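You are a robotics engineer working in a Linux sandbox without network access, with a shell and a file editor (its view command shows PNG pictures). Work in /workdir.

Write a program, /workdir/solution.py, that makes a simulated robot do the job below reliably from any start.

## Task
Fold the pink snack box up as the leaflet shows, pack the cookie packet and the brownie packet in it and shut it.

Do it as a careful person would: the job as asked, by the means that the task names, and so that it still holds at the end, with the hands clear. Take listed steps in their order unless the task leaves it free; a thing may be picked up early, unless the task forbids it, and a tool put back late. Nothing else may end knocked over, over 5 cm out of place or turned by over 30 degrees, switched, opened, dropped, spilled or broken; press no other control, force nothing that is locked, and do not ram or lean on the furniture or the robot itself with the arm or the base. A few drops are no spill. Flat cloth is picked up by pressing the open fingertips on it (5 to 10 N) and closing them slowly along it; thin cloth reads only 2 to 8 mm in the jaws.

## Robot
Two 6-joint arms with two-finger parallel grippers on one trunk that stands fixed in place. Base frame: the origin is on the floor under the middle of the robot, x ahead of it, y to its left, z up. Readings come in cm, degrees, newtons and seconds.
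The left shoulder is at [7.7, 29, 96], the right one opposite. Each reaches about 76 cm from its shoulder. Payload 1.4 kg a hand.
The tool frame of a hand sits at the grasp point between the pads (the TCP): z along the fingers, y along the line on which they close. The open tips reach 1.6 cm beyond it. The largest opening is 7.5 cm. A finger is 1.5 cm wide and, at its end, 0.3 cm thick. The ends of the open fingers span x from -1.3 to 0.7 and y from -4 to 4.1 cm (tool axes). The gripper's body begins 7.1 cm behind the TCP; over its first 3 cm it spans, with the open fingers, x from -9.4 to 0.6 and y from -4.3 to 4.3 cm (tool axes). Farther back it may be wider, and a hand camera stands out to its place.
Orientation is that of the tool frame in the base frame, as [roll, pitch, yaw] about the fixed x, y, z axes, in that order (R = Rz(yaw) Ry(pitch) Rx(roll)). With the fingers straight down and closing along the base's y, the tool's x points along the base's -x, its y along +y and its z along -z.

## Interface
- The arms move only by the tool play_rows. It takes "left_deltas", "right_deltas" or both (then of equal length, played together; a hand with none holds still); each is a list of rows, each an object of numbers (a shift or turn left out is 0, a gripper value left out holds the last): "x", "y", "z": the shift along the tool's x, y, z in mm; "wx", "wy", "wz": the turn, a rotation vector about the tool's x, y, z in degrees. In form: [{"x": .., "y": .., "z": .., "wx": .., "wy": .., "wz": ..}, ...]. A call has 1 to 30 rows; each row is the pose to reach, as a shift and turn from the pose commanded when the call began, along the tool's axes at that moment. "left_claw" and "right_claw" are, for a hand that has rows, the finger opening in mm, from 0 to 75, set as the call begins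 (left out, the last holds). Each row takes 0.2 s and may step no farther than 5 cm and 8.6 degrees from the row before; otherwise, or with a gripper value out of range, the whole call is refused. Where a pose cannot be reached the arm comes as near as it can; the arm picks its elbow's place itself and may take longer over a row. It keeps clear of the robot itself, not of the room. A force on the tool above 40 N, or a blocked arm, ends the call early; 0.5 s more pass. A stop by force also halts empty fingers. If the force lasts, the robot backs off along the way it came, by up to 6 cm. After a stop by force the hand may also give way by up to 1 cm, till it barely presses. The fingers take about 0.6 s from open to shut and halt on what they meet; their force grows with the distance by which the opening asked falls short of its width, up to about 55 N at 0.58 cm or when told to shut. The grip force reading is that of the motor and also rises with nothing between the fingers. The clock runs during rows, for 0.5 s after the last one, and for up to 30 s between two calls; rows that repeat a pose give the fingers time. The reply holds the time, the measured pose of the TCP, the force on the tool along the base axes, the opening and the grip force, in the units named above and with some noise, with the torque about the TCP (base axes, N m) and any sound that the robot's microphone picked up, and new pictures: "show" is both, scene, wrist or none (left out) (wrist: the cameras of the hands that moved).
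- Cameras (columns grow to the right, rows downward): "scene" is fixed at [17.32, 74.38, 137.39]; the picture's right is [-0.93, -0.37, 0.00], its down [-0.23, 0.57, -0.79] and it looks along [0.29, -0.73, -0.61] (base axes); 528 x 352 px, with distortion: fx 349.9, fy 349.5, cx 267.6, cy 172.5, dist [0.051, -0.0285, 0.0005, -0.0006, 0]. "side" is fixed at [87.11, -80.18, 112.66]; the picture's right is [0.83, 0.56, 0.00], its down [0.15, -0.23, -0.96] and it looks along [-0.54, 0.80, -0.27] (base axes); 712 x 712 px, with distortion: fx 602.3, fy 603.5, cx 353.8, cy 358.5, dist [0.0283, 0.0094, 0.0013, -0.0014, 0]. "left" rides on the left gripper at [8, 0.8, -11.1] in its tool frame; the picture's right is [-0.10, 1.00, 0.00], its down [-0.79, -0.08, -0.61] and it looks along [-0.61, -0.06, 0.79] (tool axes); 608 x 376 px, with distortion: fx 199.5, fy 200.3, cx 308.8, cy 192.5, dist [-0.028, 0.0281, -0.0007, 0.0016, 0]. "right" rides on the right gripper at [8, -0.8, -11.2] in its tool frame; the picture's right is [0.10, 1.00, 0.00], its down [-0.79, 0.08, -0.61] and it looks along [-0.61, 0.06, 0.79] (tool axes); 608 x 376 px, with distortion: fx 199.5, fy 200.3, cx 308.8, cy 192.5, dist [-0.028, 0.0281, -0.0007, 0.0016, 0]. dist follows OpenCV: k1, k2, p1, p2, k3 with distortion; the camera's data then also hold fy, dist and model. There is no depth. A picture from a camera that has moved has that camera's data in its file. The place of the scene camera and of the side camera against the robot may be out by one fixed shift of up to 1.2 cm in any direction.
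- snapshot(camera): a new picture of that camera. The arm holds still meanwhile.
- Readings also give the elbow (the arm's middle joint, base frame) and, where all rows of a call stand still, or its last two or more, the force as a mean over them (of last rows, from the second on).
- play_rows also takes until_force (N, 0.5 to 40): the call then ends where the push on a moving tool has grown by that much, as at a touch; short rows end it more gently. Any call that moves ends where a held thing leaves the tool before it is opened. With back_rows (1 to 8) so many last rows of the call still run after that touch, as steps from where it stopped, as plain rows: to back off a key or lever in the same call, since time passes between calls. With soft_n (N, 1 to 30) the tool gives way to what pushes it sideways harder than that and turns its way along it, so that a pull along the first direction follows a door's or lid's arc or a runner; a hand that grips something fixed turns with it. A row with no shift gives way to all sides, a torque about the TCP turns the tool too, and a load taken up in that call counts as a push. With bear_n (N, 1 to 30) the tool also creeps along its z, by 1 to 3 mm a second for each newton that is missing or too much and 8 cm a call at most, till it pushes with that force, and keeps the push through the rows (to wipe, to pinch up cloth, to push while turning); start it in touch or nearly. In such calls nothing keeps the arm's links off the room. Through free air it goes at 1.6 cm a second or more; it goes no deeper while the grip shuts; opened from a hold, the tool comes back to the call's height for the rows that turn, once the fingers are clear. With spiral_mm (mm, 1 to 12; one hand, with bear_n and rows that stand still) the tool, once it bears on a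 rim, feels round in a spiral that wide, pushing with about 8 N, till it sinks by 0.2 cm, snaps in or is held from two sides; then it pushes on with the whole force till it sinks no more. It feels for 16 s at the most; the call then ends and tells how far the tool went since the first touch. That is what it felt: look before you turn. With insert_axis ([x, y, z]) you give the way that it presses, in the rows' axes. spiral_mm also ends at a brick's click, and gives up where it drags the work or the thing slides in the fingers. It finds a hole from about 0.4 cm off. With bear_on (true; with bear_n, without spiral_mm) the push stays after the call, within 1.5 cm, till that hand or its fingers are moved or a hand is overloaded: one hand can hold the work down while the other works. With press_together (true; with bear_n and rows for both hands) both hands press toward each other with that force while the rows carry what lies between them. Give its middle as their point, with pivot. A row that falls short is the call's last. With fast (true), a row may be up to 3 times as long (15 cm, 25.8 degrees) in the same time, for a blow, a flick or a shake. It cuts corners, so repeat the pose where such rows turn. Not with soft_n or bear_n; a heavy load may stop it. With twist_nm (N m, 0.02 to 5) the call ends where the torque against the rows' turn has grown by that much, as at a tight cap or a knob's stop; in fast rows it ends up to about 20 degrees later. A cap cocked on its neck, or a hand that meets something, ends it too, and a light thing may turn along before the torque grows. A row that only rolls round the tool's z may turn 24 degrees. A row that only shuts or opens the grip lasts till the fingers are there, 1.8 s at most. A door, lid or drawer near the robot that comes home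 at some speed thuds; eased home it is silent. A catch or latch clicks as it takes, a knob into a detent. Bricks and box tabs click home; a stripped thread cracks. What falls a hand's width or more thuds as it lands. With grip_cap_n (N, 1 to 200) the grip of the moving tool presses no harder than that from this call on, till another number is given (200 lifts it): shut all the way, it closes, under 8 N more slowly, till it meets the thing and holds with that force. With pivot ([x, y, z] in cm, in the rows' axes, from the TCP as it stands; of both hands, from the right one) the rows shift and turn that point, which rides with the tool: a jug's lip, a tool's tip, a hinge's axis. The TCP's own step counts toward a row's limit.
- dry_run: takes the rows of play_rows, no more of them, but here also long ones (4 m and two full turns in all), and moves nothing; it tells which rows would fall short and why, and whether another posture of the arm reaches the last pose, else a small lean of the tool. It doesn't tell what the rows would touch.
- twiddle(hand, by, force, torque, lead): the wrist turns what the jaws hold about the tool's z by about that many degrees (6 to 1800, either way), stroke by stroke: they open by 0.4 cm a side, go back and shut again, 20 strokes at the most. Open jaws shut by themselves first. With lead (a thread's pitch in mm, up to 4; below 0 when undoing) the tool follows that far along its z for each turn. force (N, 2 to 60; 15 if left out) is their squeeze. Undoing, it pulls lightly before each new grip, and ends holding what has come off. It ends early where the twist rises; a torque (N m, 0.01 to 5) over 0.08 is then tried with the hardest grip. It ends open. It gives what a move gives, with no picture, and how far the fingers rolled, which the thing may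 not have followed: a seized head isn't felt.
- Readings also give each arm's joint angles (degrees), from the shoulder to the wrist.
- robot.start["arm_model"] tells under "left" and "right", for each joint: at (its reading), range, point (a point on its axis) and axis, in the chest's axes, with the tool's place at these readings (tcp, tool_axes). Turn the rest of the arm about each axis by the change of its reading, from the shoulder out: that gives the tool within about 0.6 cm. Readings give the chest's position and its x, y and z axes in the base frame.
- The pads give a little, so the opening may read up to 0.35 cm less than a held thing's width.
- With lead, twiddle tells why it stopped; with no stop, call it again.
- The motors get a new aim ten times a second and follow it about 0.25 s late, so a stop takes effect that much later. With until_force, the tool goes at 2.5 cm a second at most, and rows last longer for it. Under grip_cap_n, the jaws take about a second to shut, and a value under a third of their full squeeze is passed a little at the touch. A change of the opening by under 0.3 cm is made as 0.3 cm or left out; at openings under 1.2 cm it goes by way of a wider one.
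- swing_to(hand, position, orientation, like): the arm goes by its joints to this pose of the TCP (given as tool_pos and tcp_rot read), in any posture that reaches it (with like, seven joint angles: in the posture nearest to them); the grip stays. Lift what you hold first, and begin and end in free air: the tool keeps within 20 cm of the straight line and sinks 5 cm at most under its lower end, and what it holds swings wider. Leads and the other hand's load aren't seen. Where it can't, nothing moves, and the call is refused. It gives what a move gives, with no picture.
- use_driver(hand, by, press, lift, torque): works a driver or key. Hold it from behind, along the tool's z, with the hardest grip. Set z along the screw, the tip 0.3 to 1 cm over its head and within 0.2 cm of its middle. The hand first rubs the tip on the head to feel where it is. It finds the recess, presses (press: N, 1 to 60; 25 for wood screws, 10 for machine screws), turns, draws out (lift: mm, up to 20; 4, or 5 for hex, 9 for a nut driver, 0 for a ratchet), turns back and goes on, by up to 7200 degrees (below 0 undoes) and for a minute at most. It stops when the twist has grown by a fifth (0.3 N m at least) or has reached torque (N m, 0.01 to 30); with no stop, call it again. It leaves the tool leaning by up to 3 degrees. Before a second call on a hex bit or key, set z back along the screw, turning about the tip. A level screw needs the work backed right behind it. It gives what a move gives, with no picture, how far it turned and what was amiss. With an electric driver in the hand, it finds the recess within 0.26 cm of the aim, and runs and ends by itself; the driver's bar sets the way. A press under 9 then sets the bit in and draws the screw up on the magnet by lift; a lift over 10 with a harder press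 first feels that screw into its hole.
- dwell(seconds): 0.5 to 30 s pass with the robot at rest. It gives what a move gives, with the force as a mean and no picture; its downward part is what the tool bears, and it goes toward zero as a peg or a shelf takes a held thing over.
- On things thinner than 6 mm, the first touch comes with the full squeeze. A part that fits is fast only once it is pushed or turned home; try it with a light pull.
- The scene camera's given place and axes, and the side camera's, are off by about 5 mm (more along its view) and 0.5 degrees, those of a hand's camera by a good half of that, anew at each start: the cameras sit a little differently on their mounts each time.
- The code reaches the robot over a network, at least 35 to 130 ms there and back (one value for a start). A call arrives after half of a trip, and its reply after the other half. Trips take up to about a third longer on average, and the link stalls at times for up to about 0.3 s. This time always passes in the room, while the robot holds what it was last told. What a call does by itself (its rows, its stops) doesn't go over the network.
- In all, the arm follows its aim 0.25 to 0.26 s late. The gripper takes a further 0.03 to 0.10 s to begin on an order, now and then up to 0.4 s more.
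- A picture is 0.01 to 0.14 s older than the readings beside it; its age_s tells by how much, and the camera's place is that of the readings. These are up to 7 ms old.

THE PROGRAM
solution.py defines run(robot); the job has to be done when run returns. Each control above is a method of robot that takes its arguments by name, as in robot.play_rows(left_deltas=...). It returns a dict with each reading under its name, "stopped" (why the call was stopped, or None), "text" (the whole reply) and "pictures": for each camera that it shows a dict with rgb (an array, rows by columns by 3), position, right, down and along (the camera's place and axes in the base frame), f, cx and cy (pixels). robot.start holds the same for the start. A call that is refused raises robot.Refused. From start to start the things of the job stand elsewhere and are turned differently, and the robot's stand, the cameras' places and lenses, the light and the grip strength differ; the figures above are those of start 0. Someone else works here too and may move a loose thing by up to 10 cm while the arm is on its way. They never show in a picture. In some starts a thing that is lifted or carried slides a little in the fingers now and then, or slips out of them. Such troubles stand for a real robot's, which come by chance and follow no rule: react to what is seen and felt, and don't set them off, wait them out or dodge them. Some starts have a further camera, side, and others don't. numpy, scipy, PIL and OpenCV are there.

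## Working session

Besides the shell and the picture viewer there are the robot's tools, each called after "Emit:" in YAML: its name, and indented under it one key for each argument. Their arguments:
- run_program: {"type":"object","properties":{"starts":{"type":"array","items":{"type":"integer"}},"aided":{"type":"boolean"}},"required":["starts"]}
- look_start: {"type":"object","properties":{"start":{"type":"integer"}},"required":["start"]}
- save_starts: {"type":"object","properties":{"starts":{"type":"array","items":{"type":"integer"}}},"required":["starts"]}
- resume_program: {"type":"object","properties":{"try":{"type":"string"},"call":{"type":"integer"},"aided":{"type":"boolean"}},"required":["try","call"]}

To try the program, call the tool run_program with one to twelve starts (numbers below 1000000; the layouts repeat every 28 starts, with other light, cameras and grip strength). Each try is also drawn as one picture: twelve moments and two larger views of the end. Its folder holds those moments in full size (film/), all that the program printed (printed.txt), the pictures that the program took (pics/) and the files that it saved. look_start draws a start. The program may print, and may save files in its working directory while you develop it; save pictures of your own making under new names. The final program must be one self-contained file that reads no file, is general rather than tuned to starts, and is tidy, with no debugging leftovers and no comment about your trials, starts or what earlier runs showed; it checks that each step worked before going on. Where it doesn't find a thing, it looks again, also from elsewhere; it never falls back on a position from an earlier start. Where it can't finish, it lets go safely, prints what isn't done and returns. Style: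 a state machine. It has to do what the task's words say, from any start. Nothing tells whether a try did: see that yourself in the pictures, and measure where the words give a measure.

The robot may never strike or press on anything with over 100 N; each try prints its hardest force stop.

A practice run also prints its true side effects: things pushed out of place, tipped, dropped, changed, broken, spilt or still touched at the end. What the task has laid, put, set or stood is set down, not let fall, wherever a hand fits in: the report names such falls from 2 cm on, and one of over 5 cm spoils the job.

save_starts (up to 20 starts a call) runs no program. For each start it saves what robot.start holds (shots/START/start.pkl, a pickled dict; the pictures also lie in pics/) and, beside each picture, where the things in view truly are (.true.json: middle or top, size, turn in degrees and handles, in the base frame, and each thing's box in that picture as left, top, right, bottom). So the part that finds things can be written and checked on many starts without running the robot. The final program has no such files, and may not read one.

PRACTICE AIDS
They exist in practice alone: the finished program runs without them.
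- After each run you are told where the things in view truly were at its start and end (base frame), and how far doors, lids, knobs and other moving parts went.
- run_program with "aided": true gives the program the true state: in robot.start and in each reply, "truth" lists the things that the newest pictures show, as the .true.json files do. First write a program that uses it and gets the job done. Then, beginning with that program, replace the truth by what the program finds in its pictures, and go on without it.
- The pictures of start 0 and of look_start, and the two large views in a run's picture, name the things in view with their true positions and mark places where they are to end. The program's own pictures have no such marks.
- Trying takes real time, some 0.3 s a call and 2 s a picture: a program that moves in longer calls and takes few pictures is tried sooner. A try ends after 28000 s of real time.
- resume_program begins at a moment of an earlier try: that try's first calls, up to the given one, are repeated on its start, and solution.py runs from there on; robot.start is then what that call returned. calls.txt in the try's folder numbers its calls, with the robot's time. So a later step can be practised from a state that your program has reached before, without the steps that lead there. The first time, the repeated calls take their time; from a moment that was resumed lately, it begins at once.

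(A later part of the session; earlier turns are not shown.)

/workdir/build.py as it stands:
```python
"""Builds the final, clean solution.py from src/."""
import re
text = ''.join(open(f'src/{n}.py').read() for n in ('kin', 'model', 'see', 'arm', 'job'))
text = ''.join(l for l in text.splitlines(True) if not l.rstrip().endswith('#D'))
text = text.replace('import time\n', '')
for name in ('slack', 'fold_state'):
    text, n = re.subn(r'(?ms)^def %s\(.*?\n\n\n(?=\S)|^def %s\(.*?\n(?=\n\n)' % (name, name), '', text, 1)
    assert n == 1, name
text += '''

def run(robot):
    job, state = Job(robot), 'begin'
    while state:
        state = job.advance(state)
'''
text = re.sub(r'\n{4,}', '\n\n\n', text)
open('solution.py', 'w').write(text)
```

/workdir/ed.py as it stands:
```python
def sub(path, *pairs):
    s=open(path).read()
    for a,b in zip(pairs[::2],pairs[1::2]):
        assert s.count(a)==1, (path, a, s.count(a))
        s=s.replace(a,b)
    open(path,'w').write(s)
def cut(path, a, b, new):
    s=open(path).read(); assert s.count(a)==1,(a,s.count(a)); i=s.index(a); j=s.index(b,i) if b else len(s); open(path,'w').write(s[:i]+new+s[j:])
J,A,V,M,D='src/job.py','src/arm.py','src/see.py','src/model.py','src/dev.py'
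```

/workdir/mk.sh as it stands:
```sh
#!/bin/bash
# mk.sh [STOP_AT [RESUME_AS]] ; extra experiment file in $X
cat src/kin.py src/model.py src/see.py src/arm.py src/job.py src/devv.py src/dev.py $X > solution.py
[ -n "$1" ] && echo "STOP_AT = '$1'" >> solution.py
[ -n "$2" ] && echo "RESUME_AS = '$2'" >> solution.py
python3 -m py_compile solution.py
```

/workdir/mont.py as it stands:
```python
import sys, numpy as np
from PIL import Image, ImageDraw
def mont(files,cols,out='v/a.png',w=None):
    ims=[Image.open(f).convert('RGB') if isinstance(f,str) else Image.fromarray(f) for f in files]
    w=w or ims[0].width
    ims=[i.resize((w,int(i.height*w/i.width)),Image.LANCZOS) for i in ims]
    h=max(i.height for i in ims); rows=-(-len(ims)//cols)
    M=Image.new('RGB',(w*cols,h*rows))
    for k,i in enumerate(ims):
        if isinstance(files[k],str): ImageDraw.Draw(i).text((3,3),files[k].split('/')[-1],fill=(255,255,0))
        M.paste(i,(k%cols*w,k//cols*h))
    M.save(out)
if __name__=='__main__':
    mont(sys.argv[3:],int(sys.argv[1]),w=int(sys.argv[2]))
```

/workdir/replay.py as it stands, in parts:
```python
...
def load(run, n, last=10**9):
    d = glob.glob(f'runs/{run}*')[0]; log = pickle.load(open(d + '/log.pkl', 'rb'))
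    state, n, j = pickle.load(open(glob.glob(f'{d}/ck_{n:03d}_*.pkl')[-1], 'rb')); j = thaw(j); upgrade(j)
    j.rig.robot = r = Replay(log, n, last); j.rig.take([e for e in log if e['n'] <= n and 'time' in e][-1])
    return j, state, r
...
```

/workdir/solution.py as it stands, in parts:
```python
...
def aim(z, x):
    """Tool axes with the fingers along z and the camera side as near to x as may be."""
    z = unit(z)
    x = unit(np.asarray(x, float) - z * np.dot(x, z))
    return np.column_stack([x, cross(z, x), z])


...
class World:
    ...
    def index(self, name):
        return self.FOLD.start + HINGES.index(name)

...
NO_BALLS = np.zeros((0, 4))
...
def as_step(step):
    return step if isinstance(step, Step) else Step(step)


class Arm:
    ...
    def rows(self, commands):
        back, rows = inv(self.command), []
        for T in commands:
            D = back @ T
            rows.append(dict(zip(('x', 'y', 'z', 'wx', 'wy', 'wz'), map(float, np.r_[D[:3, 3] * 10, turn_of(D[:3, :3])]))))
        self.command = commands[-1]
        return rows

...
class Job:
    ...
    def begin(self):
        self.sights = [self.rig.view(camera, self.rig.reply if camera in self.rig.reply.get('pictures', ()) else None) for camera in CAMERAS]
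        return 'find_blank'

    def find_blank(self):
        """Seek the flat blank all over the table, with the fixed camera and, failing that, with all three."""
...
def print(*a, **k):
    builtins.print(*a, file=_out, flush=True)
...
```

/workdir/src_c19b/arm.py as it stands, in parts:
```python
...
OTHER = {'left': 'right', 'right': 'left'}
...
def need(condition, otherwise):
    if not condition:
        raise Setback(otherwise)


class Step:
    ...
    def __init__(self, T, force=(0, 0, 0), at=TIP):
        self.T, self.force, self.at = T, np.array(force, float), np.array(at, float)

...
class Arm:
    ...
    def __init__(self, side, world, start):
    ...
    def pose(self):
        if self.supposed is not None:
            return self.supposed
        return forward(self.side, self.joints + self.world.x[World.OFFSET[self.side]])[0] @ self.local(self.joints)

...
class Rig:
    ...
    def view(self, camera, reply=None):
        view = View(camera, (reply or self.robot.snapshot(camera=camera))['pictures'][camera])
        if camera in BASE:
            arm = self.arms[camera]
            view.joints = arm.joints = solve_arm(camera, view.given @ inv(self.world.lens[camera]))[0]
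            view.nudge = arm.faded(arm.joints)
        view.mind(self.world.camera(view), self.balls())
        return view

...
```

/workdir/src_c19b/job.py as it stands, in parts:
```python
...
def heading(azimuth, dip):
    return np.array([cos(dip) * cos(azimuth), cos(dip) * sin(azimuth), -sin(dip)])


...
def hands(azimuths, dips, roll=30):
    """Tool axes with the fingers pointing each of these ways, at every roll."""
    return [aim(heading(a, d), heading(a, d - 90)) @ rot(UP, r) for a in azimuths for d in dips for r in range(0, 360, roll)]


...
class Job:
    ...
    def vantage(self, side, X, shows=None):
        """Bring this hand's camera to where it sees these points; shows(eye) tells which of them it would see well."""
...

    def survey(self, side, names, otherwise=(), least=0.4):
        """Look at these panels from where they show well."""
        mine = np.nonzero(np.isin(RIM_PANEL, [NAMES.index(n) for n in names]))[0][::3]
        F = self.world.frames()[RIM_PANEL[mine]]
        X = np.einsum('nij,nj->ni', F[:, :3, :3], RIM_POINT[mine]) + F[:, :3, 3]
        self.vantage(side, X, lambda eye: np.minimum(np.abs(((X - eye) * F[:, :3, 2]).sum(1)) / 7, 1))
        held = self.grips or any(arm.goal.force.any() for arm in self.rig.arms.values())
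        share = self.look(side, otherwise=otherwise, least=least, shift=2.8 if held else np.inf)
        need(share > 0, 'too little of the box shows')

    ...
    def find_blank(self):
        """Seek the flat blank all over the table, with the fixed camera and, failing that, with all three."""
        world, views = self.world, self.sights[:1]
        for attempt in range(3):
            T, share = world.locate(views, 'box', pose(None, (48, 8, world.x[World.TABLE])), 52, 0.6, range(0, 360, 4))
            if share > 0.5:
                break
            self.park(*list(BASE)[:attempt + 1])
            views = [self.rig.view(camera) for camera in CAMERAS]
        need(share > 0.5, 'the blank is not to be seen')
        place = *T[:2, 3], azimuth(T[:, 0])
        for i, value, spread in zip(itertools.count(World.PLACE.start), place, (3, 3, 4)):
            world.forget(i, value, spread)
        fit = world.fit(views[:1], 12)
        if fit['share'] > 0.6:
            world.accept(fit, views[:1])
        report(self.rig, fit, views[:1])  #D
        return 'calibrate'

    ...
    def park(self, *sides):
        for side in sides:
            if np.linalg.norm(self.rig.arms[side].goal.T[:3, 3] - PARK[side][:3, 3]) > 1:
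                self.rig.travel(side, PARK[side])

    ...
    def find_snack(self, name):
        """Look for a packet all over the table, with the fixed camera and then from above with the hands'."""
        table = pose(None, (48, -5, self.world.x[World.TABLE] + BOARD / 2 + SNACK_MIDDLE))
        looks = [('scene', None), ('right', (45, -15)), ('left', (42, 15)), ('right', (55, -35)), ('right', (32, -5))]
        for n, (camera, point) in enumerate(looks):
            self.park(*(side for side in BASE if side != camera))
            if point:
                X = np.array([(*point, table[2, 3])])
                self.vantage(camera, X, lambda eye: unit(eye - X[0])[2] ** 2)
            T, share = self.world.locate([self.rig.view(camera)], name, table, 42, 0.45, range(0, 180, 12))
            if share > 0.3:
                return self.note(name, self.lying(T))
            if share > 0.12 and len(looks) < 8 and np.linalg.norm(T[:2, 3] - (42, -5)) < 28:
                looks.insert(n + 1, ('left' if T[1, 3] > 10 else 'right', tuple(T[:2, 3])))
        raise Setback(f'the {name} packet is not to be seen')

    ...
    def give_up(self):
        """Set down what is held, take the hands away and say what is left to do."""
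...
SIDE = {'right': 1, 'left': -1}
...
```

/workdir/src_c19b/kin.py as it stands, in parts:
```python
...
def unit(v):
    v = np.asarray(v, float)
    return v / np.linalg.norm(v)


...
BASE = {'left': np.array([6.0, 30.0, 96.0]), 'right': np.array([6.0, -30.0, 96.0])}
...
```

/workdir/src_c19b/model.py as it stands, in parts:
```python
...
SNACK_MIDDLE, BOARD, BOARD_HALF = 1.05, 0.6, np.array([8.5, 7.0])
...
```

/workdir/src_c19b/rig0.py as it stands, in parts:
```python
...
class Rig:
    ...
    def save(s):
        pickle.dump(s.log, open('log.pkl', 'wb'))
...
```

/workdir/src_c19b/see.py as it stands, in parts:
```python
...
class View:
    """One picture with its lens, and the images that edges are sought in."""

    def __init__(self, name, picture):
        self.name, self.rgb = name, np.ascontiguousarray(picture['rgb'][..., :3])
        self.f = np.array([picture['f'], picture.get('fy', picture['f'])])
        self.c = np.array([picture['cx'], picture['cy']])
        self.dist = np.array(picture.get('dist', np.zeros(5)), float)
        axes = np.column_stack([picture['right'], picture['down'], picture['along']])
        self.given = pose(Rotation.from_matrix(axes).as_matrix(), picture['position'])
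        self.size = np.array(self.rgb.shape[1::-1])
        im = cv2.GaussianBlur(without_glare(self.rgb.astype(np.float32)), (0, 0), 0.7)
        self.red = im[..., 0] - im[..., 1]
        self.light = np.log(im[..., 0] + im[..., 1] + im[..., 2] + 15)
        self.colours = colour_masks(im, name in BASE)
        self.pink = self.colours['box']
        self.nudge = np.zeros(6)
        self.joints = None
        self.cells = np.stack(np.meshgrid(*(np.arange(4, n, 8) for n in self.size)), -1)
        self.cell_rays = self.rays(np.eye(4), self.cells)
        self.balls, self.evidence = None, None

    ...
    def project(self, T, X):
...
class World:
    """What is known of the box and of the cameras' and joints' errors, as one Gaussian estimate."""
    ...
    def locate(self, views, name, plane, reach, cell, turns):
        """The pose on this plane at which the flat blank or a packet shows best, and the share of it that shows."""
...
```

```bash
cd /workdir; cat runs/044_start199/out.txt | cut -c1-200 | head -70; for s in 196 197 198 200 201 202 203 204 205 206 207; do echo "--- $s"; grep -n "Setback\|Not done\|Traceback\|STOP\|thud\|do not click\|crowded\|route" runs/044_start$s/out.txt | cut -c1-170; done
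```

```text
== 0 t0 c3 -> find_blank 
Setback in find_blank: the blank is not to be seen
== 14 t12 c9 -> take_stock 
== 15 t13 c9 -> begin 
== 19 t15 c9 -> find_blank 
Setback in find_blank: the blank is not to be seen
== 29 t22 c15 -> take_stock 
== 30 t23 c15 -> begin 
== 34 t24 c15 -> find_blank 
Setback in find_blank: the blank is not to be seen
== 44 t31 c20 -> take_stock 
== 45 t32 c20 -> begin 
== 49 t34 c20 -> find_blank 
Setback in find_blank: the blank is not to be seen
== 59 t40 c25 -> take_stock 
== 60 t41 c25 -> begin 
== 60 t41 c25 -> give_up 
Not done: the walls are not folded up and locked; the cookie packet is not in the box; the brownie packet is not in the box; the lid is not shut
== 61 t42 c25 -> None 
--- 196
249:375 STOP stopped in row 7 (right hand): the held thing left the tool; the commanded pose is now the measured one
--- 197
255:Setback in check_lid: the box has shifted
--- 198
247:366 STOP stopped in row 5 (right hand): the held thing left the tool; the commanded pose is now the measured one
--- 200
162:route right lack 0.09
--- 201
--- 202
238:362 STOP stopped in row 5 (right hand): the held thing left the tool; the commanded pose is now the measured one
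--- 203
--- 204
250:377 STOP stopped in row 5 (right hand): the held thing left the tool; the commanded pose is now the measured one
--- 205
--- 206
80:Setback in fold_ears: the box has shifted
165:Setback in lock_side: a side wall has slipped from the fingers
175:Setback in take_stock: the fingers have missed the card
185:Setback in take_stock: the fingers have missed the card
195:Setback in take_stock: the fingers have missed the card
205:Setback in take_stock: the fingers have missed the card
208:Not done: the walls are not folded up and locked; the cookie packet is not in the box; the brownie packet is not in the box; the lid is not shut
--- 207
82:140 STOP stopped in row 2 (right hand): the force on the tool passed its limit at 40 N (the readings are from after the stop); the commanded pose is now the measured o
```

```bash
cd /workdir; ls runs/044_start196/film | tail -4; python3 mont.py 4 400 $(for s in 196 197 198 200 201 202 203 204 205 206 207; do ls runs/044_start$s/film/* | tail -1; done)
```

```text
08_618s.png
09_810s.png
10_902s.png
11_1041s.png
```

View /workdir/v/a.png

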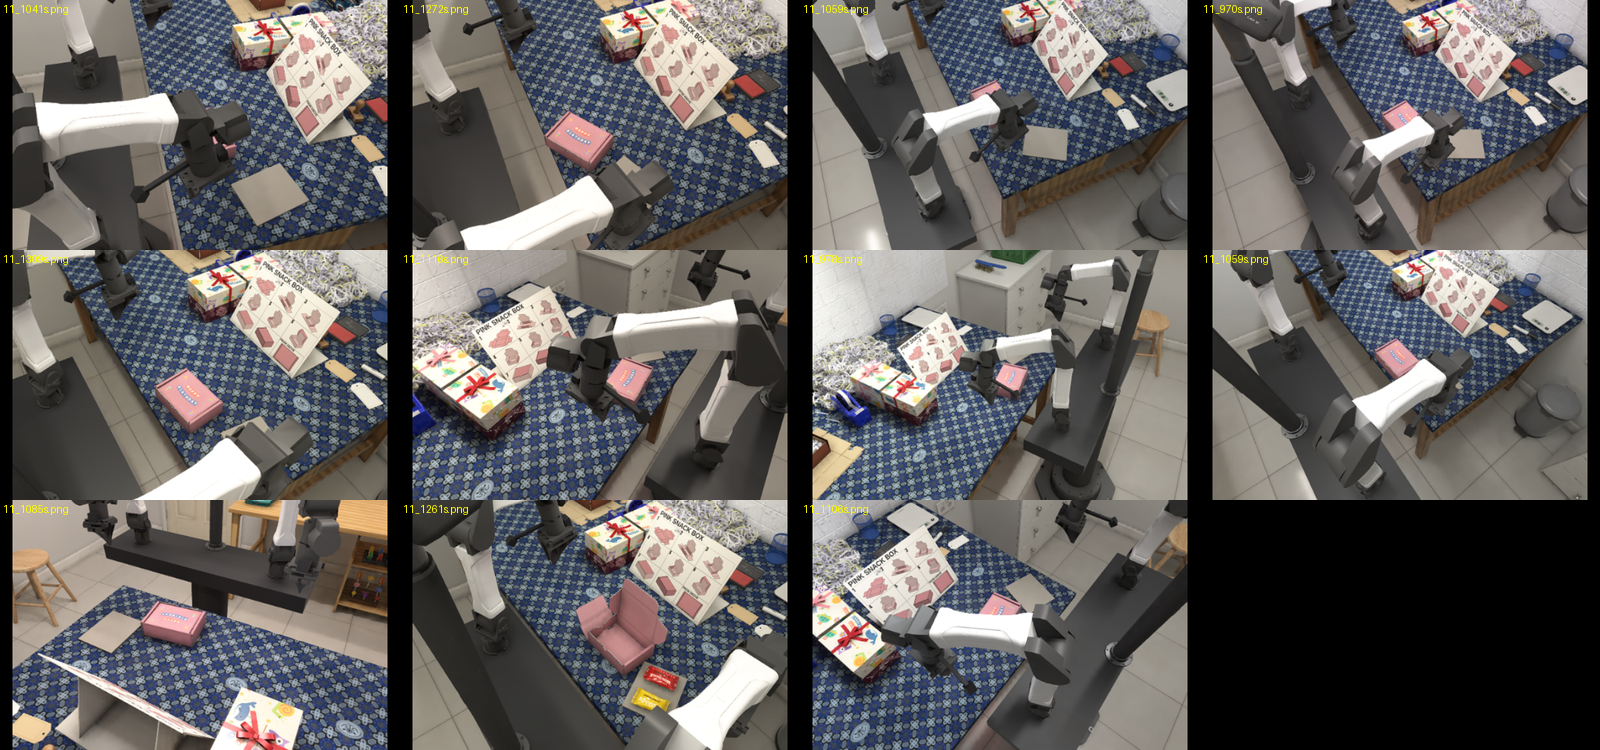

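```bash
cd /workdir; cat > t63.py <<'E'
from solution import *
import pickle
L=pickle.load(open('runs/044_start199/log.pkl','rb')); rows=[]
pics=[(c,p) for e in L[:15] for c,p in e.get('pictures',{}).items() if c!='side']
for c,p in [pics[0],pics[1],pics[-3]]:
    v=View(c,p); a=cv2.resize(v.rgb,(528,352)); m=cv2.resize(np.where(v.pink[...,None]>0.5,(0,255,0),v.rgb).astype(np.uint8),(528,352)); rows.append(np.vstack([a,m]))
    u=v.project(v.given,np.array([[39.9,12.2,76.2],[36,22,76.2],[48,14,76.2],[55,16,76.2]])).round().astype(int); print(c,u.tolist(),[v.rgb[j,i].tolist() for i,j in u if 0<=j<v.rgb.shape[0] and 0<=i<v.rgb.shape[1]])
Image.fromarray(np.hstack(rows)).save('v/a.png')
E
python3 t63.py; sed -n '/^def without_glare/,/^def /p' src/see.py; sed -n '66,100p;140,186p' runs/044_start206/out.txt | cut -c1-170; sed -n '74,84p' runs/044_start207/out.txt | cut -c1-170
```

```text
scene [[259, 201], [302, 205], [248, 224], [238, 247]] [[255, 239, 230], [254, 233, 225], [255, 240, 231], [255, 247, 238]]
right [[597, 206], [698, 193], [567, 233], [549, 252]] [[254, 223, 219], [254, 225, 217], [253, 226, 219]]
scene [[259, 201], [302, 205], [248, 224], [238, 247]] [[255, 242, 234], [254, 239, 232], [255, 244, 236], [255, 251, 242]]
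def without_glare(im):
    """The picture with the card's red restored where its pink fades smoothly into white."""
    r, g, b = cv2.GaussianBlur(im, (0, 0), 0.8).transpose(2, 0, 1)
    bright, pale = (r > 246) & (np.abs(b / (g + 1) - 0.96) < 0.08), g > 0.85 * r
    count, labels = cv2.connectedComponents((bright & (np.hypot(*np.gradient(g)) < 6)).astype(np.uint8))
    pink, size = np.bincount(labels[~pale], minlength=count), np.bincount(labels.ravel())
    card = ((pink > 200) & (pink > 0.08 * size))[labels] & (labels > 0)
    glare = (cv2.dilate((card & pale).astype(np.uint8), np.ones((5, 5))) > 0) & (im[..., 0] > 235)
    im[glare, 0] = np.maximum(im[glare, 0], im[glare, 1] / 0.8)
    return im


def colour_masks(im, near):
117 look  r 0.92 n188 [  37.19   23.53 -116.09] B=93 ebR=-25 ebL=-26 
== 118 t336 c93 -> take_front 
120 look  r 0.95 n110 [  37.09   23.53 -115.94] B=92 ebR=-24 ebL=-26 
122 scooped r 4.5,-5.9,5.4 F -1,2,-1 w 4.48 
123 shut r 4.4,-5.5,5.6 F -1,2,-2 w 0.24 
127 look  l+r 0.78 n194 [  37.43   23.38 -115.54] F=89 ebR=-24 
== 128 t353 c97 -> fold_ears 
 plan fold_ear l cost 20.6 worst 3/30 6.3 strain 0.0 ball 48 gap -1.0 wingL [ 7 59 61 66 61 56]
room [  37   23 -116] 7.7 [ 38  28 -88] 6.6 [ 53  10 -84] 20.5 [ 47  22 -80] 14.3 [ 54   1 -84] 22.7 [ 37  28 -76] 2.0
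131 carried r 4.2,-6.0,6.2 F -1,-0,-1 w 0.24 
133 look  r 0.77 n78 [ 37.16  27.97 -75.41] F=89 ebR=-24 
135 look  l 0.89 n133 [ 37.1   28.19 -75.54] ebR=-24 
138 swept l -8.9,8.0,5.2 F 8,11,-14 w 0.0 
142 look  l 0.75 n96 [ 38.    25.54 -81.03] F=94 B=94 lid=15 ebR=-24 
Setback in fold_ears: the box has shifted
== 143 t446 c162 -> take_stock 
149 look  s 0.79 n121 [ 39.21  27.04 -75.63] F=93 B=87 ebR=-30 oR=4 efL=56 oL=4 
151 look  r 0.65 n121 [ 39.07  27.   -75.93] F=68 B=94 lid=-7 ebR=-30 efL=51 
154 look  l 0.95 n80 [ 39.27  27.06 -75.97] F=54 B=95 lid=-7 ebR=-24 efL=48 
stock {'front': 54, 'back': 95, 'lid': -7, 'ear_bR': -24, 'ear_fL': 48}
== 155 t538 c238 -> take_front 
157 press l -12.2,0.8,-0.0 F 0,0,-14 w 0.0 
159 look  r 0.89 n118 [ 39.45  27.23 -75.38] F=54 B=90 ebR=-24 efL=48 
161 scooped r 4.6,-5.3,5.3 F -1,2,-1 w 4.55 
162 shut r 4.6,-5.6,5.3 F -1,3,-1 w 0.24 
166 look  l+r 0.75 n169 [ 39.52  27.38 -74.96] F=90 B=90 ebR=-23 efL=49 ebL=3 
== 167 t565 c246 -> fold_ears 
169 look  l 0.72 n99 [ 39.45  27.39 -75.03] F=90 B=90 ebR=-24 ebL=3 
171 swept l -4.7,4.4,2.5 F 0,0,1 w 0.0 
175 look  l 0.81 n117 [ 39.55  27.13 -75.29] F=90 B=100 ebR=-24 ebL=97 
175 rest l -16.2,0.1,9.1 F 0,1,-1 w 0.0 
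177 look  l 0.73 n103 [ 39.1   26.82 -76.25] F=92 B=109 ebR=-24 efL=48 ebL=96 
179 swept l -4.6,-4.1,2.3 F 0,-1,-0 w 0.0 
183 look  l 0.76 n143 [ 39.21  26.82 -75.88] B=108 ebR=-24 wR=-8 efL=95 ebL=96 
183 rest l -13.1,0.5,10.5 F 0,0,-0 w 0.0 
244 shut r 7.7,-1.0,2.7 F 1,-0,0 w 1.93 
== 244 t834 c375 -> lock_side 
245 lock 200 r 8.0,-1.0,3.0 F 0,0,-1 w 0.84 
246   >> heard: click, click
246 lock 6 r 8.2,-1.4,0.4 F 1,-1,-6 w 0.94 
247 lock 30 r 8.1,-1.2,0.6 F 1,-1,5 w 0.88 
248 lock 200 r 8.2,-0.9,2.1 F -0,0,-0 w 2.59 
249 lock 200 r 8.1,-0.9,2.3 F 0,0,1 w 0.88 
== 253 t848 c375 -> fold_side 
side Roll(flap='innerL', place=-1, tilt=22, camera=-1, lean=22) 50
255 look  l 0.71 n132 [ 37.71  16.98 -91.77] F=88 
257 carried r 9.0,-1.5,4.0 F -0,0,0 w 0.88 
258 under l -17.5,-0.9,-2.7 F 0,-0,0 w 0.0 
259 carried r 9.2,-1.0,4.2 F -1,0,-1 w 0.88 
261 outer l -9.7,-0.8,10.0 F 2,1,-2 w 0.0 
263 look  r+l 0.85 n258 [ 38.48  16.25 -92.83] oL=76 tL=6 iL=7 
264 roll 25 l -8.5,-1.4,9.5 F 5,1,-2 w 2.45 
265 roll 50 l -8.0,-1.1,8.8 F 7,2,-7 w 4.09 
266 roll 75 l -7.8,-0.7,7.5 F 7,2,-9 w 5.21 
267 roll 100 l -8.1,-0.3,6.2 F 6,3,-13 w 5.39 
268 roll 122 l -8.6,-0.1,5.2 F 5,4,-15 w 4.51 
269 roll 140 l -9.0,0.0,4.2 F 4,4,-13 w 3.53 
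270 shut l -9.0,-0.1,3.2 F 2,0,-2 w 0.0 
== 270 t890 c394 -> lock_side 
271 lock 200 l -9.0,-0.1,3.1 F 1,0,-2 w 0.0 
Setback in lock_side: a side wall has slipped from the fingers
== 273 t895 c394 -> take_stock 
279 look  s 0.80 n114 [ 38.4   14.7  -89.06] efL=97 ebL=92 oL=52 tL=5 iL=5 
281 look  r 0.82 n110 [ 38.13  14.63 -88.1 ] efL=94 ebL=93 oL=53 tL=6 iL=6 
284 look  l 0.81 n101 [ 38.45  14.45 -89.03] oL=140 tL=7 iL=6 
stock {'front': 90, 'back': 88, 'ear_fR': 90, 'ear_bR': 90, 'outerR': 90, 'topR': 84, 'innerR': 96, 'ear_fL': 94, 'ear_bL': 89, 'outerL': 140, 'topL': 7, 'innerL': 6}
 plan plan_grip r cost 40.1 worst 1/3 39.2 strain 33.2 ball 70 gap -0.5 wingR [  46   47   78   59  108 -137]
287 look  r 0.77 n97 [ 38.41  14.49 -88.62] oL=140 tL=7 iL=6 
292 round r 9.7,-1.5,7.4 F -1,0,-8 w 3.57 
293 shut r 8.3,-1.1,7.3 F 1,-0,-7 w 0.0 
Setback in take_stock: the fingers have missed the card
== 293 t994 c468 -> take_stock 
298 look  s 0.82 n113 [ 37.86  14.44 -86.43] efL=97 ebL=93 oL=49 tL=7 iL=6 
300 look  r 0.89 n188 [ 37.86  14.34 -85.81] efL=97 ebL=90 oL=50 tL=9 iL=5 
303 look  l 0.80 n104 [ 37.92  14.18 -86.08] oL=140 tL=9 iL=4 
stock {'front': 90, 'back': 88, 'ear_fR': 90, 'ear_bR': 90, 'outerR': 90, 'topR': 84, 'innerR': 96, 'ear_fL': 94, 'ear_bL': 89, 'outerL': 140, 'topL': 9}
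 plan plan_grip r cost 49.0 worst 1/3 48.1 strain 42.1 ball 70 gap -0.5 wingR [  46   47   79   60  107 -140]
306 look  r 0.78 n99 [ 37.87  14.23 -85.76] oL=140 tL=9 iL=4 
311 round r 9.7,-1.5,7.4 F -0,0,-8 w 3.57 
312 shut r 8.4,-1.1,7.3 F 1,-0,-7 w 0.0 
Setback in take_stock: the fingers have missed the card
== 312 t1075 c518 -> take_stock 
127 look  l 0.91 n151 [ 36.42  21.42 -83.04] F=89 efL=93 
130 round l -4.1,-6.3,4.1 F 0,0,-1 w 2.6 
131 shut l -4.0,-6.2,4.1 F -0,-0,0 w 0.24 
132 look  l 0.92 n105 [ 36.37  21.32 -83.11] efL=93 
== 136 t388 c118 -> fold_ears 
 plan fold_ear r cost 7.5 worst 0/28 4.4 strain 4.1 ball 11 gap -0.0 ear_bR [ 33  81  28  51 120  65]
room [ 36  21 -83] 4.5 [ 44  20 -92] 7.5 [  37   22 -100] 7.9 [ 43  20 -76] 177.8 [ 50  18 -96] 22.1 [ 38  30 -84] 24.2 [ 53   5 -80] 124.9 [  43   20 -108] 12.2 [ 51  15
138 look  r 0.97 n99 [ 36.4   21.48 -82.76] efL=93 
140 STOP stopped in row 2 (right hand): the force on the tool passed its limit at 40 N (the readings are from after the stop); the commanded pose is now the measured one
140 swept r 10.7,10.7,0.9 F 1,0,0 w 0.0 
145 look  r 0.75 n130 [ 36.18  20.97 -84.52] efL=93 
```

View /workdir/v/a.png

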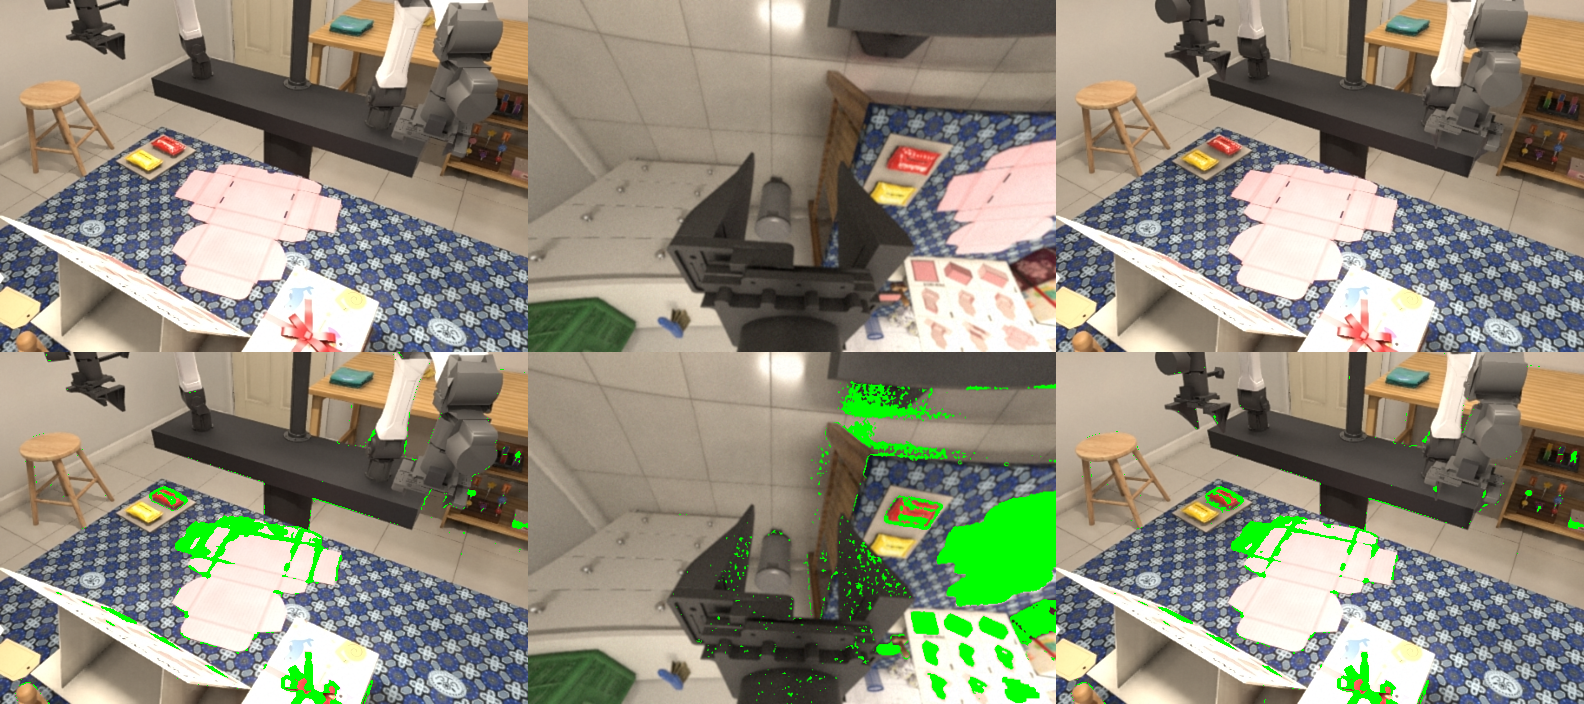

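```bash
cd /workdir; cat > e2.py <<'E'
from ed import *
sub(V, "    def __init__(self, name, picture):", "    def __init__(self, name, picture, dazzled=False):",
"        im = cv2.GaussianBlur(without_glare(self.rgb.astype(np.float32)), (0, 0), 0.7)",
"""        palest, least = (0.85, 200) if not dazzled else (0.91, 200) if name in BASE else (0.965, 30)
        im = cv2.GaussianBlur(without_glare(self.rgb.astype(np.float32), palest, least), (0, 0), 0.7)""",
"def without_glare(im):", "def without_glare(im, palest, least):",
'''"""The picture with the card's red restored where its pink fades smoothly into white."""''',
'''"""The picture with the card's red restored where at least so many pixels of pink fade smoothly into white."""''',
"np.bincount(labels[~pale], minlength=count)", "np.bincount(labels[g <= palest * r], minlength=count)",
"((pink > 200) &", "((pink > least) &")
sub(A, "['pictures'][camera])\n        if camera in BASE:", "['pictures'][camera], self.dazzled)\n        if camera in BASE:")
cut(J, '        """Seek the flat blank all over', "        need(share > 0.5, 'the blank is not to be seen')", '''        """Seek the flat blank all over the table: with the fixed camera, then allowing for glare, then from above."""
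        world, rig, views = self.world, self.rig, self.sights[:1]
        table = pose(None, (48, 8, world.x[World.TABLE]))
        for attempt in range(4):
            if attempt:
                self.park(*BASE)
                rig.dazzled = attempt > 1
                self.sights[0] = rig.view('scene')
                views = self.sights[:1] if attempt < 3 else [self.from_above(side, (42, 12 - 8 * SIDE[side])) for side in BASE]
            T, share = world.locate(views, 'box', table, 52, 0.6, range(0, 360, 4))
            if share > 0.5:
                break
''')
sub(J, """            self.park(*(side for side in BASE if side != camera))
            if point:
                X = np.array([(*point, table[2, 3])])
                self.vantage(camera, X, lambda eye: unit(eye - X[0])[2] ** 2)
            T, share = self.world.locate([self.rig.view(camera)], name, table, 42, 0.45, range(0, 180, 12))
""", """            self.park(*(side for side in BASE if side != camera))
            view = self.from_above(camera, point) if point else self.rig.view(camera)
            T, share = self.world.locate([view], name, table, 42, 0.45, range(0, 180, 12))
""",
"    def survey(self, side,", '''    def from_above(self, side, point):
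        """This hand's view down on this point of the table."""
        X = np.array([(*point, self.world.x[World.TABLE] + BOARD / 2 + SNACK_MIDDLE)])
        self.park(OTHER[side])
        self.vantage(side, X, lambda eye: unit(eye - X[0])[2] ** 2)
        return self.rig.view(side)

    def survey(self, side,''')
E
python3 e2.py; sed -n '/^class Rig/,/^    def take/p' src/arm.py; sed -n '/^    def fold_ears/,/^    def feel_front/p' src/job.py; grep -n "take_front" -A14 runs/042_start144/out.txt | head -18 | cut -c1-150; grep -h -B3 -m1 "swept l" runs/044_*/out.txt | grep "look" | cut -c1-110
```

```text
class Rig:
    """The robot's two arms and cameras, and what has been seen with them."""

    def __init__(self, robot):
        self.robot, self.reply = robot, robot.start
        self.world = World(robot.start)
        self.arms = {s: Arm(s, self.world, robot.start) for s in BASE}
        self.things, self.table, self.clicks = NO_BALLS, None, 0

    def take(self, reply):
    def fold_ears(self):
        """While one hand holds the front wall, the other folds in the two ears on its side."""
        holder = next(iter(self.grips))
        side = OTHER[holder]
        for ear in ('ear_b' + side[0].upper(), 'ear_f' + side[0].upper()):
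            for _ in range(2):
                if self.world.angle(ear) < EAR_DONE:
                    self.fold_ear(side, ear, 158, 4)
            need(self.world.angle(ear) > EAR_DONE - 5, 'an ear does not stay folded in')
        return 'hand_over' if side == 'left' else 'square_back'

    def feel_front(self, side):
59:== 100 t286 c80 -> take_front F=35 B=83 lid=1 wR=1 efL=55 tL=-1 iL=1 co=59.7,-16.3,77.6,149 br=52.1,-11.8,77.6,149 box=42.1,12.0,-104
60-102 look  r 0.95 n128 d 0.6,0.2,0.2  
61-104 scooped r 4.5,-6.1,5.2 F -1,3,-2 w 4.55 F=63
62-105 shut r 4.4,-5.7,5.4 F -1,3,-3 w 0.23 F=89 B=82 box=42.3,11.9,-104
63-109 look  l+r 0.88 n215 d 0.8,0.1,0.7  
64-== 110 t302 c83 -> fold_ears F=89 B=82 efR=1 efL=55 tL=-1 iL=1 co=59.7,-16.3,77.6,149 br=52.1,-11.8,77.6,149 box=42.3,11.9,-104
65-112 look  l 0.96 n96 d 0.9,0.2,0.8  
66-114 swept l -4.5,5.0,3.1 F 0,1,-1 w 0.0 F=91 B=81 lid=0 oR=2 ebL=8 oL=-1 tL=1 wL=58 box=42.4,11.1,-106,t1,z76.3
67-118 look  l 0.81 n167 d 0.8,0.3,0.3  
68-118 rest l -12.3,-1.4,12.0 F 0,2,-2 w 0.0 F=90 oR=1 box=42.4,11.2,-105,t1,z76.3
69- plan fold_ear l cost 4.2 worst 24/25 1.2 strain 0.0 ball 71 gap 0.7 other [ -3  39 113   8  61 -98]
70-120 look  l 0.77 n94 d 1.2,0.2,0.9 lid=22 
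71-122 swept l -4.7,4.4,2.6 F 0,1,-0 w 0.0 B=74 ebL=158 box=42.4,11.4,-104,t1,z76.2
72-126 look  l 0.84 n123 d 1.0,0.0,0.2 lid=22 
73-126 rest l -16.6,2.6,9.1 F -0,0,-0 w 0.0 ebL=92
111 look  l 0.95 n110 [  39.97   10.49 -105.6 ] F=88 ebR=-21 wR=6 ebL=-21 
115 look  r 0.79 n72 [ 39.49  22.71 -99.45] F=88 ebR=-21 ebL=-22 
117 look  l 0.76 n114 [ 39.67  22.76 -99.68] F=88 ebR=-20 ebL=-23 
109 look  r 0.71 n89 [ 36.73   2.17 -94.46] F=89 ebR=-39 ebL=-39 
111 look  l 0.85 n158 [ 37.31   2.3  -93.91] F=88 B=94 ebR=-39 ebL=-41 
110 look  l 0.97 n103 [  43.92   12.8  -102.69] F=88 ebR=-22 
213 look  r 0.81 n75 [ 38.68  22.66 267.74] F=88 ebR=-26 ebL=-28 
215 look  l 0.73 n149 [ 38.87  22.71 267.49] F=88 ebR=-26 ebL=-29 
108 look  l 0.94 n109 [  37.99   20.48 -107.77] F=89 
111 look  l 0.99 n142 [  37.87   14.98 -106.89] F=88 ebR=-37 
114 look  r 0.82 n87 [ 43.63  18.7  -95.35] F=87 B=90 ebR=-25 ebL=-27 
116 look  l 0.94 n121 [ 43.81  18.7  -95.64] F=87 B=89 ebR=-25 ebL=-28 
131 look  r 0.78 n85 [ 37.97  17.02 -87.02] ebR=-37 wR=7 ebL=-37 
133 look  l 0.90 n151 [ 37.94  17.15 -87.07] F=88 B=92 ebR=-37 wR=7 ebL=-39 
133 look  r 0.77 n78 [ 37.16  27.97 -75.41] F=89 ebR=-24 
135 look  l 0.89 n133 [ 37.1   28.19 -75.54] ebR=-24 
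107 look  r 0.72 n85 [ 36.98  21.72 -83.81] F=87 ebR=-11 
109 look  l 0.93 n102 [ 36.89  22.02 -83.3 ] F=87 ebR=-11 
```

```bash
cd /workdir; python3 - <<'E'
from ed import *
sub(A, "self.things, self.table, self.clicks = NO_BALLS, None, 0", "self.things, self.table, self.clicks, self.dazzled = NO_BALLS, None, 0, False")
sub('build.py', "'', text, 1)", "'', text, count=1)")
E
./mk.sh; cat > t64.py <<'E'
from solution import *
import pickle
L=pickle.load(open('runs/044_start199/log.pkl','rb'))
class R:
    start=L[0]
    def snapshot(s,camera): return [e for e in L[:15] if camera in e.get('pictures',{})][-1]
job=Job(R()); job.rig.travel=lambda *a:print('travel',a[0],as_step(a[1]).T[:3,3].round()); job.begin()
o=job.world.locate
def lo(*a):
    r=o(*a); print('locate',[v.name for v in a[0]],r[0][:2,3],round(r[1],2)); return r
job.world.locate=lo
print(job.find_blank(), job.world.x[World.PLACE], job.rig.dazzled)
rows=[]
for c in ('scene','right','left'):
    v=job.rig.view(c); rows.append(cv2.resize(np.where(v.pink[...,None]>0.5,(0,255,0),v.rgb).astype(np.uint8),(528,352)))
Image.fromarray(np.hstack(rows)).save('v/a.png')
v=job.from_above('right',(42,4)); v=job.from_above('left',(42,20))
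E
python3 t64.py; python3 build.py; python3 -m py_compile solution.py
```

```text
locate ['scene'] [22.8  6.2] 0.06
travel left [31. 42. 97.]
travel right [ 31. -26.  97.]
locate ['scene'] [80.4 45.2] 0.01
travel left [31. 42. 97.]
travel right [ 31. -26.  97.]
locate ['scene'] [39. 11.] 0.89
calibrate [ 40.06  12.05 -77.01] True
travel left [31. 42. 97.]
travel right [44. -2. 87.]
travel right [ 31. -26.  97.]
travel left [43. 24. 88.]
```

View /workdir/v/a.png

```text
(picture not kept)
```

```bash
cd /workdir; grep -n "#" solution.py | cut -c1-170; awk 'length>150{print NR": "length}' solution.py; sed -n '/^MOST_VISITS/,$p' solution.py | head -3; sed -n 1,14p solution.py; grep -n -B2 -A3 "def solve_arm\|^def panel_gaps" solution.py | head -30
```

```text
135:# ---------------------------------------------------------------- the box
136:# Box frame: x along the long walls, y toward the lid, z up from the table; cm.
273:# ---------------------------------------------------------------- the packets
278:NEAREST = 22.0    # nothing that is sought lies nearer to the robot
285:# ---------------------------------------------------------------- the hand
315:# ---------------------------------------------------------------- seeing
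449:# Points on the panels' rims as a view shows them. gap: the table lies behind; band: width of the cut edge in pixels.
817:# ---------------------------------------------------------------- moving
818:STIFFNESS = np.array([80.0, 80.0, 80.0, 10.0, 10.0, 10.0]) * math.pi / 180    # N m per degree
819:FRICTION = np.array([0.3, 0.95, 0.85, 0.8, 0.72, 0.75])                       # degrees of lag
820:SWEEP = np.array([1.0, 1.0, 0.8, 0.5, 0.4, 0.25])                             # how far each joint carries the hand
821:LATE = np.array([0.0, 0.0, 0.0, 0.6, 0.6, 0.6])                               # rows by which the wrist trails
1194:# ---------------------------------------------------------------- choosing poses
1266:# Shoves of the flat blank: a point on a straight edge, the azimuth of the push on the blank, and its length.
1283:# What is pushed, where, the box's state at each angle, and how hard. With an opening, the panel lies between the
1284:# fingers. Sway lists other angles that the back wall may take meanwhile.
1286:# A flap that is rolled over: where along its crease, the hand's tilt along it, the camera's side and the first lean.
1288:# A packet in a hand: the hand's pose on it, its pose to come in the box, and the step at which it was taken.
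1292:# ---------------------------------------------------------------- the job
1451:    # ------------------------------------------------------------ holding
1487:    # ------------------------------------------------------------ getting to know the table
1554:    # ------------------------------------------------------------ the first grip
1636:    # ------------------------------------------------------------ moving the blank
1815:    # ------------------------------------------------------------ front and back wall
1866:        if self.world.angle('front') < -8:    # it cannot be; the wall shows edge-on
1965:    # ------------------------------------------------------------ ears and side walls
2246:    # ------------------------------------------------------------ packing
2369:    # ------------------------------------------------------------ the lid's flaps
2477:    # ------------------------------------------------------------ closing
2586:    # ------------------------------------------------------------ after a setback
2707:LOCK_TRIES = ((6, 11, 88), (10, 16, 86), (4, 9, 88.5), (8, 14, 84.5), (14, 22, 87), (6, 16, 90))    # grip, pull, front wall
2667: 228
MOST_VISITS = {'shove_blank': 12, 'take_stock': 12, 'fold_side': 6, 'press_lid': 7, 'check_lid': 7, 'lower_lid': 6, 'tuck_in': 6, 'take_snack': 12, 'put_snack': 7, 'place_box': 7, 'fold_ears': 8, 'place_blank': 6, 'lift_ear': 6}
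LID_TUCKED, LID_SHUT = 75.0, 82.0
FLAT_YAW, WALL_YAW, LID_YAW = (-108, 0), (-99, 0.4), (-90, 0.55)
import collections
import contextlib
import functools
import itertools
import math
import operator

import cv2
import numpy as np
from scipy.spatial.distance import cdist
from scipy.spatial.transform import Rotation

UP = np.array([0.0, 0.0, 1.0])

80-
81-
82:def solve_arm(side, T):
83-    """Joint angles (base, shoulder, elbow, pitch, swing, roll), the spare reach and the link points."""
84-    x, z, p = T[:3, 0], T[:3, 2], T[:3, 3]
85-    W = p - TOOL_OFF * x - LINK6 * z - BASE[side]
--
263-
264-
265:def panel_gaps(frames, balls):
266-    """The gap between each panel and each ball; the least one if several sets of frames are given."""
267-    frames = np.reshape(frames, (-1, len(NAMES), 4, 4))
268-    P = frames[..., :3, :3].swapaxes(-1, -2) @ (balls[:, :3].T - frames[..., :3, 3:])
```

```bash
cd /workdir; cp solution.py before.py; python3 - <<'E'
s=open('src/job.py').read()
s=s[:s.index("MOST_VISITS = {")].rstrip('\n')+'\n'
consts='''# ---------------------------------------------------------------- measures of the job (cm, degrees, newtons)
SIGN = {'R': 1, 'L': -1}
SIDE = {'right': 1, 'left': -1}
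CAMERAS = ('scene', 'left', 'right')
FAR_AWAY = np.array([[0.0, 0.0, 0.0, 1.0]])
PARK = {'left': pose(aim(heading(0, 80), heading(0, 170)), (31, 42, 97)),
        'right': pose(aim(heading(15, 80), heading(15, 170)), (31, -26, 97))}
PUSH_AXES = hands(range(0, 360, 22), (12, 25, 40, 55), 30) + hands(range(0, 360, 45), (70,), 30)
ENTRY = 5.0    # how far behind its first touch a finger starts

# How often a state may be entered before the job is given up; 4 if not listed.
MOST_VISITS = {'shove_blank': 12, 'lift_ear': 6, 'place_blank': 6, 'fold_ears': 8, 'fold_side': 6, 'place_box': 7,
               'take_snack': 12, 'put_snack': 7, 'lower_lid': 6, 'tuck_in': 6, 'press_lid': 7, 'check_lid': 7, 'take_stock': 12}

# The box's turn that suits the hands at each stage, and its change with each cm to the left.
FLAT_YAW, WALL_YAW, LID_YAW = (-108, 0), (-99, 0.4), (-90, 0.55)

# Openings of the fingers.
LEAD_OPENING, WALL_OPENING, SCOOP_OPENING, TUCK_OPENING, EAR_OPENING, WIDE_OPENING = 3.4, 3.6, 4.5, 4.6, 5.0, 6.5

# The flat blank, and the front and back walls.
BLANK_MIDDLE, BLANK_RADIUS = 5j, 13.0
FLAP_POINTS = ((-12, 1.5), (-15.5, 1.5), (-17.5, 1.5))
LOW_TIP, PROP_TIP, LIFT_TIP, SAG = 8.0, 11.0, 17.0, 4.0
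FORK_BEND, BACK_BEND, BACK_SQUARE = 118.0, 172.0, 90.0
EAR_REST, EAR_DONE = 62.0, 80.0

# The side walls.
ROLL = 10.0
WALL_KEYS = (25, 50, 75, 100, 122, 140)
WALL_CLOSED = 1.1
LOCK_TRIES = ((6, 11, 88), (10, 16, 86), (4, 9, 88.5), (8, 14, 84.5), (14, 22, 87), (6, 16, 90))    # grip, pull, front wall
LOCKED = {'outer': 90, 'top': 84, 'inner': 96, 'ear_f': 90, 'ear_b': 90}

# The packets.
SNACK_GRIP = 4.0
PAD = np.array([0.0, 0.0, 1.1])

# The lid and its flaps.
WING_KEYS, WING_BENDS, WING_READY = (82, 100, 122, 140), (134, 128, 122, 116), 62.0
WING_ASIDE, WING_RESTS = {'wingL': 43.0, 'wingR': 15.0}, {'wingL': 72.0, 'wingR': 72.0}
TUCK_BEND, TUCK_REST, TUCK_TOUCH = 108.0, 62.0, 3.1
LID_TUCKED, LID_BEND, LID_SHUT = 75.0, 80.0, 82.0


'''
k="# ---------------------------------------------------------------- the job\n"
assert s.count(k)==1
open('src/job.py','w').write(s.replace(k,consts+k))
from ed import *
sub('build.py', "text += '''", '''text = """\\"\\"\\"Fold the pink snack box, pack the cookie and the brownie packet in it and shut it.

The job is a state machine (class Job): each state is a method that does one step, checks it and names the next state.
A failed check leads to take_stock, which looks afresh and goes on with what is still to be done; too many lead to give_up.
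The box is tracked by fitting a hinged model of its panels to the pictures (class World).
\\"\\"\\"
""" + text
text += \'\'\'''')
E
python3 build.py; python3 - <<'E'
import numpy as np, sys
sys.path.insert(0,'/workdir')
import before as a, solution as b
A={k for k in vars(a) if not k.startswith('__')}; B={k for k in vars(b) if not k.startswith('__')}
print(A^B)
for k in A:
    if k.isupper():
        x,y=getattr(a,k),getattr(b,k)
        if (x!=y if k=='MOST_VISITS' else repr(x)!=repr(y)): print('DIFF',k)
E
head -9 solution.py; tail -8 solution.py; cp solution.py final_c19.py; cp -r src src_c19c
```

```text
set()
"""Fold the pink snack box, pack the cookie and the brownie packet in it and shut it.

The job is a state machine (class Job): each state is a method that does one step, checks it and names the next state.
A failed check leads to take_stock, which looks afresh and goes on with what is still to be done; too many lead to give_up.
The box is tracked by fitting a hinged model of its panels to the pictures (class World).
"""
import collections
import contextlib
import functools
            self.visits[state] += 2 * (state == 'take_stock')
            return 'take_stock'


def run(robot):
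    job, state = Job(robot), 'begin'
    while state:
        state = job.advance(state)
```

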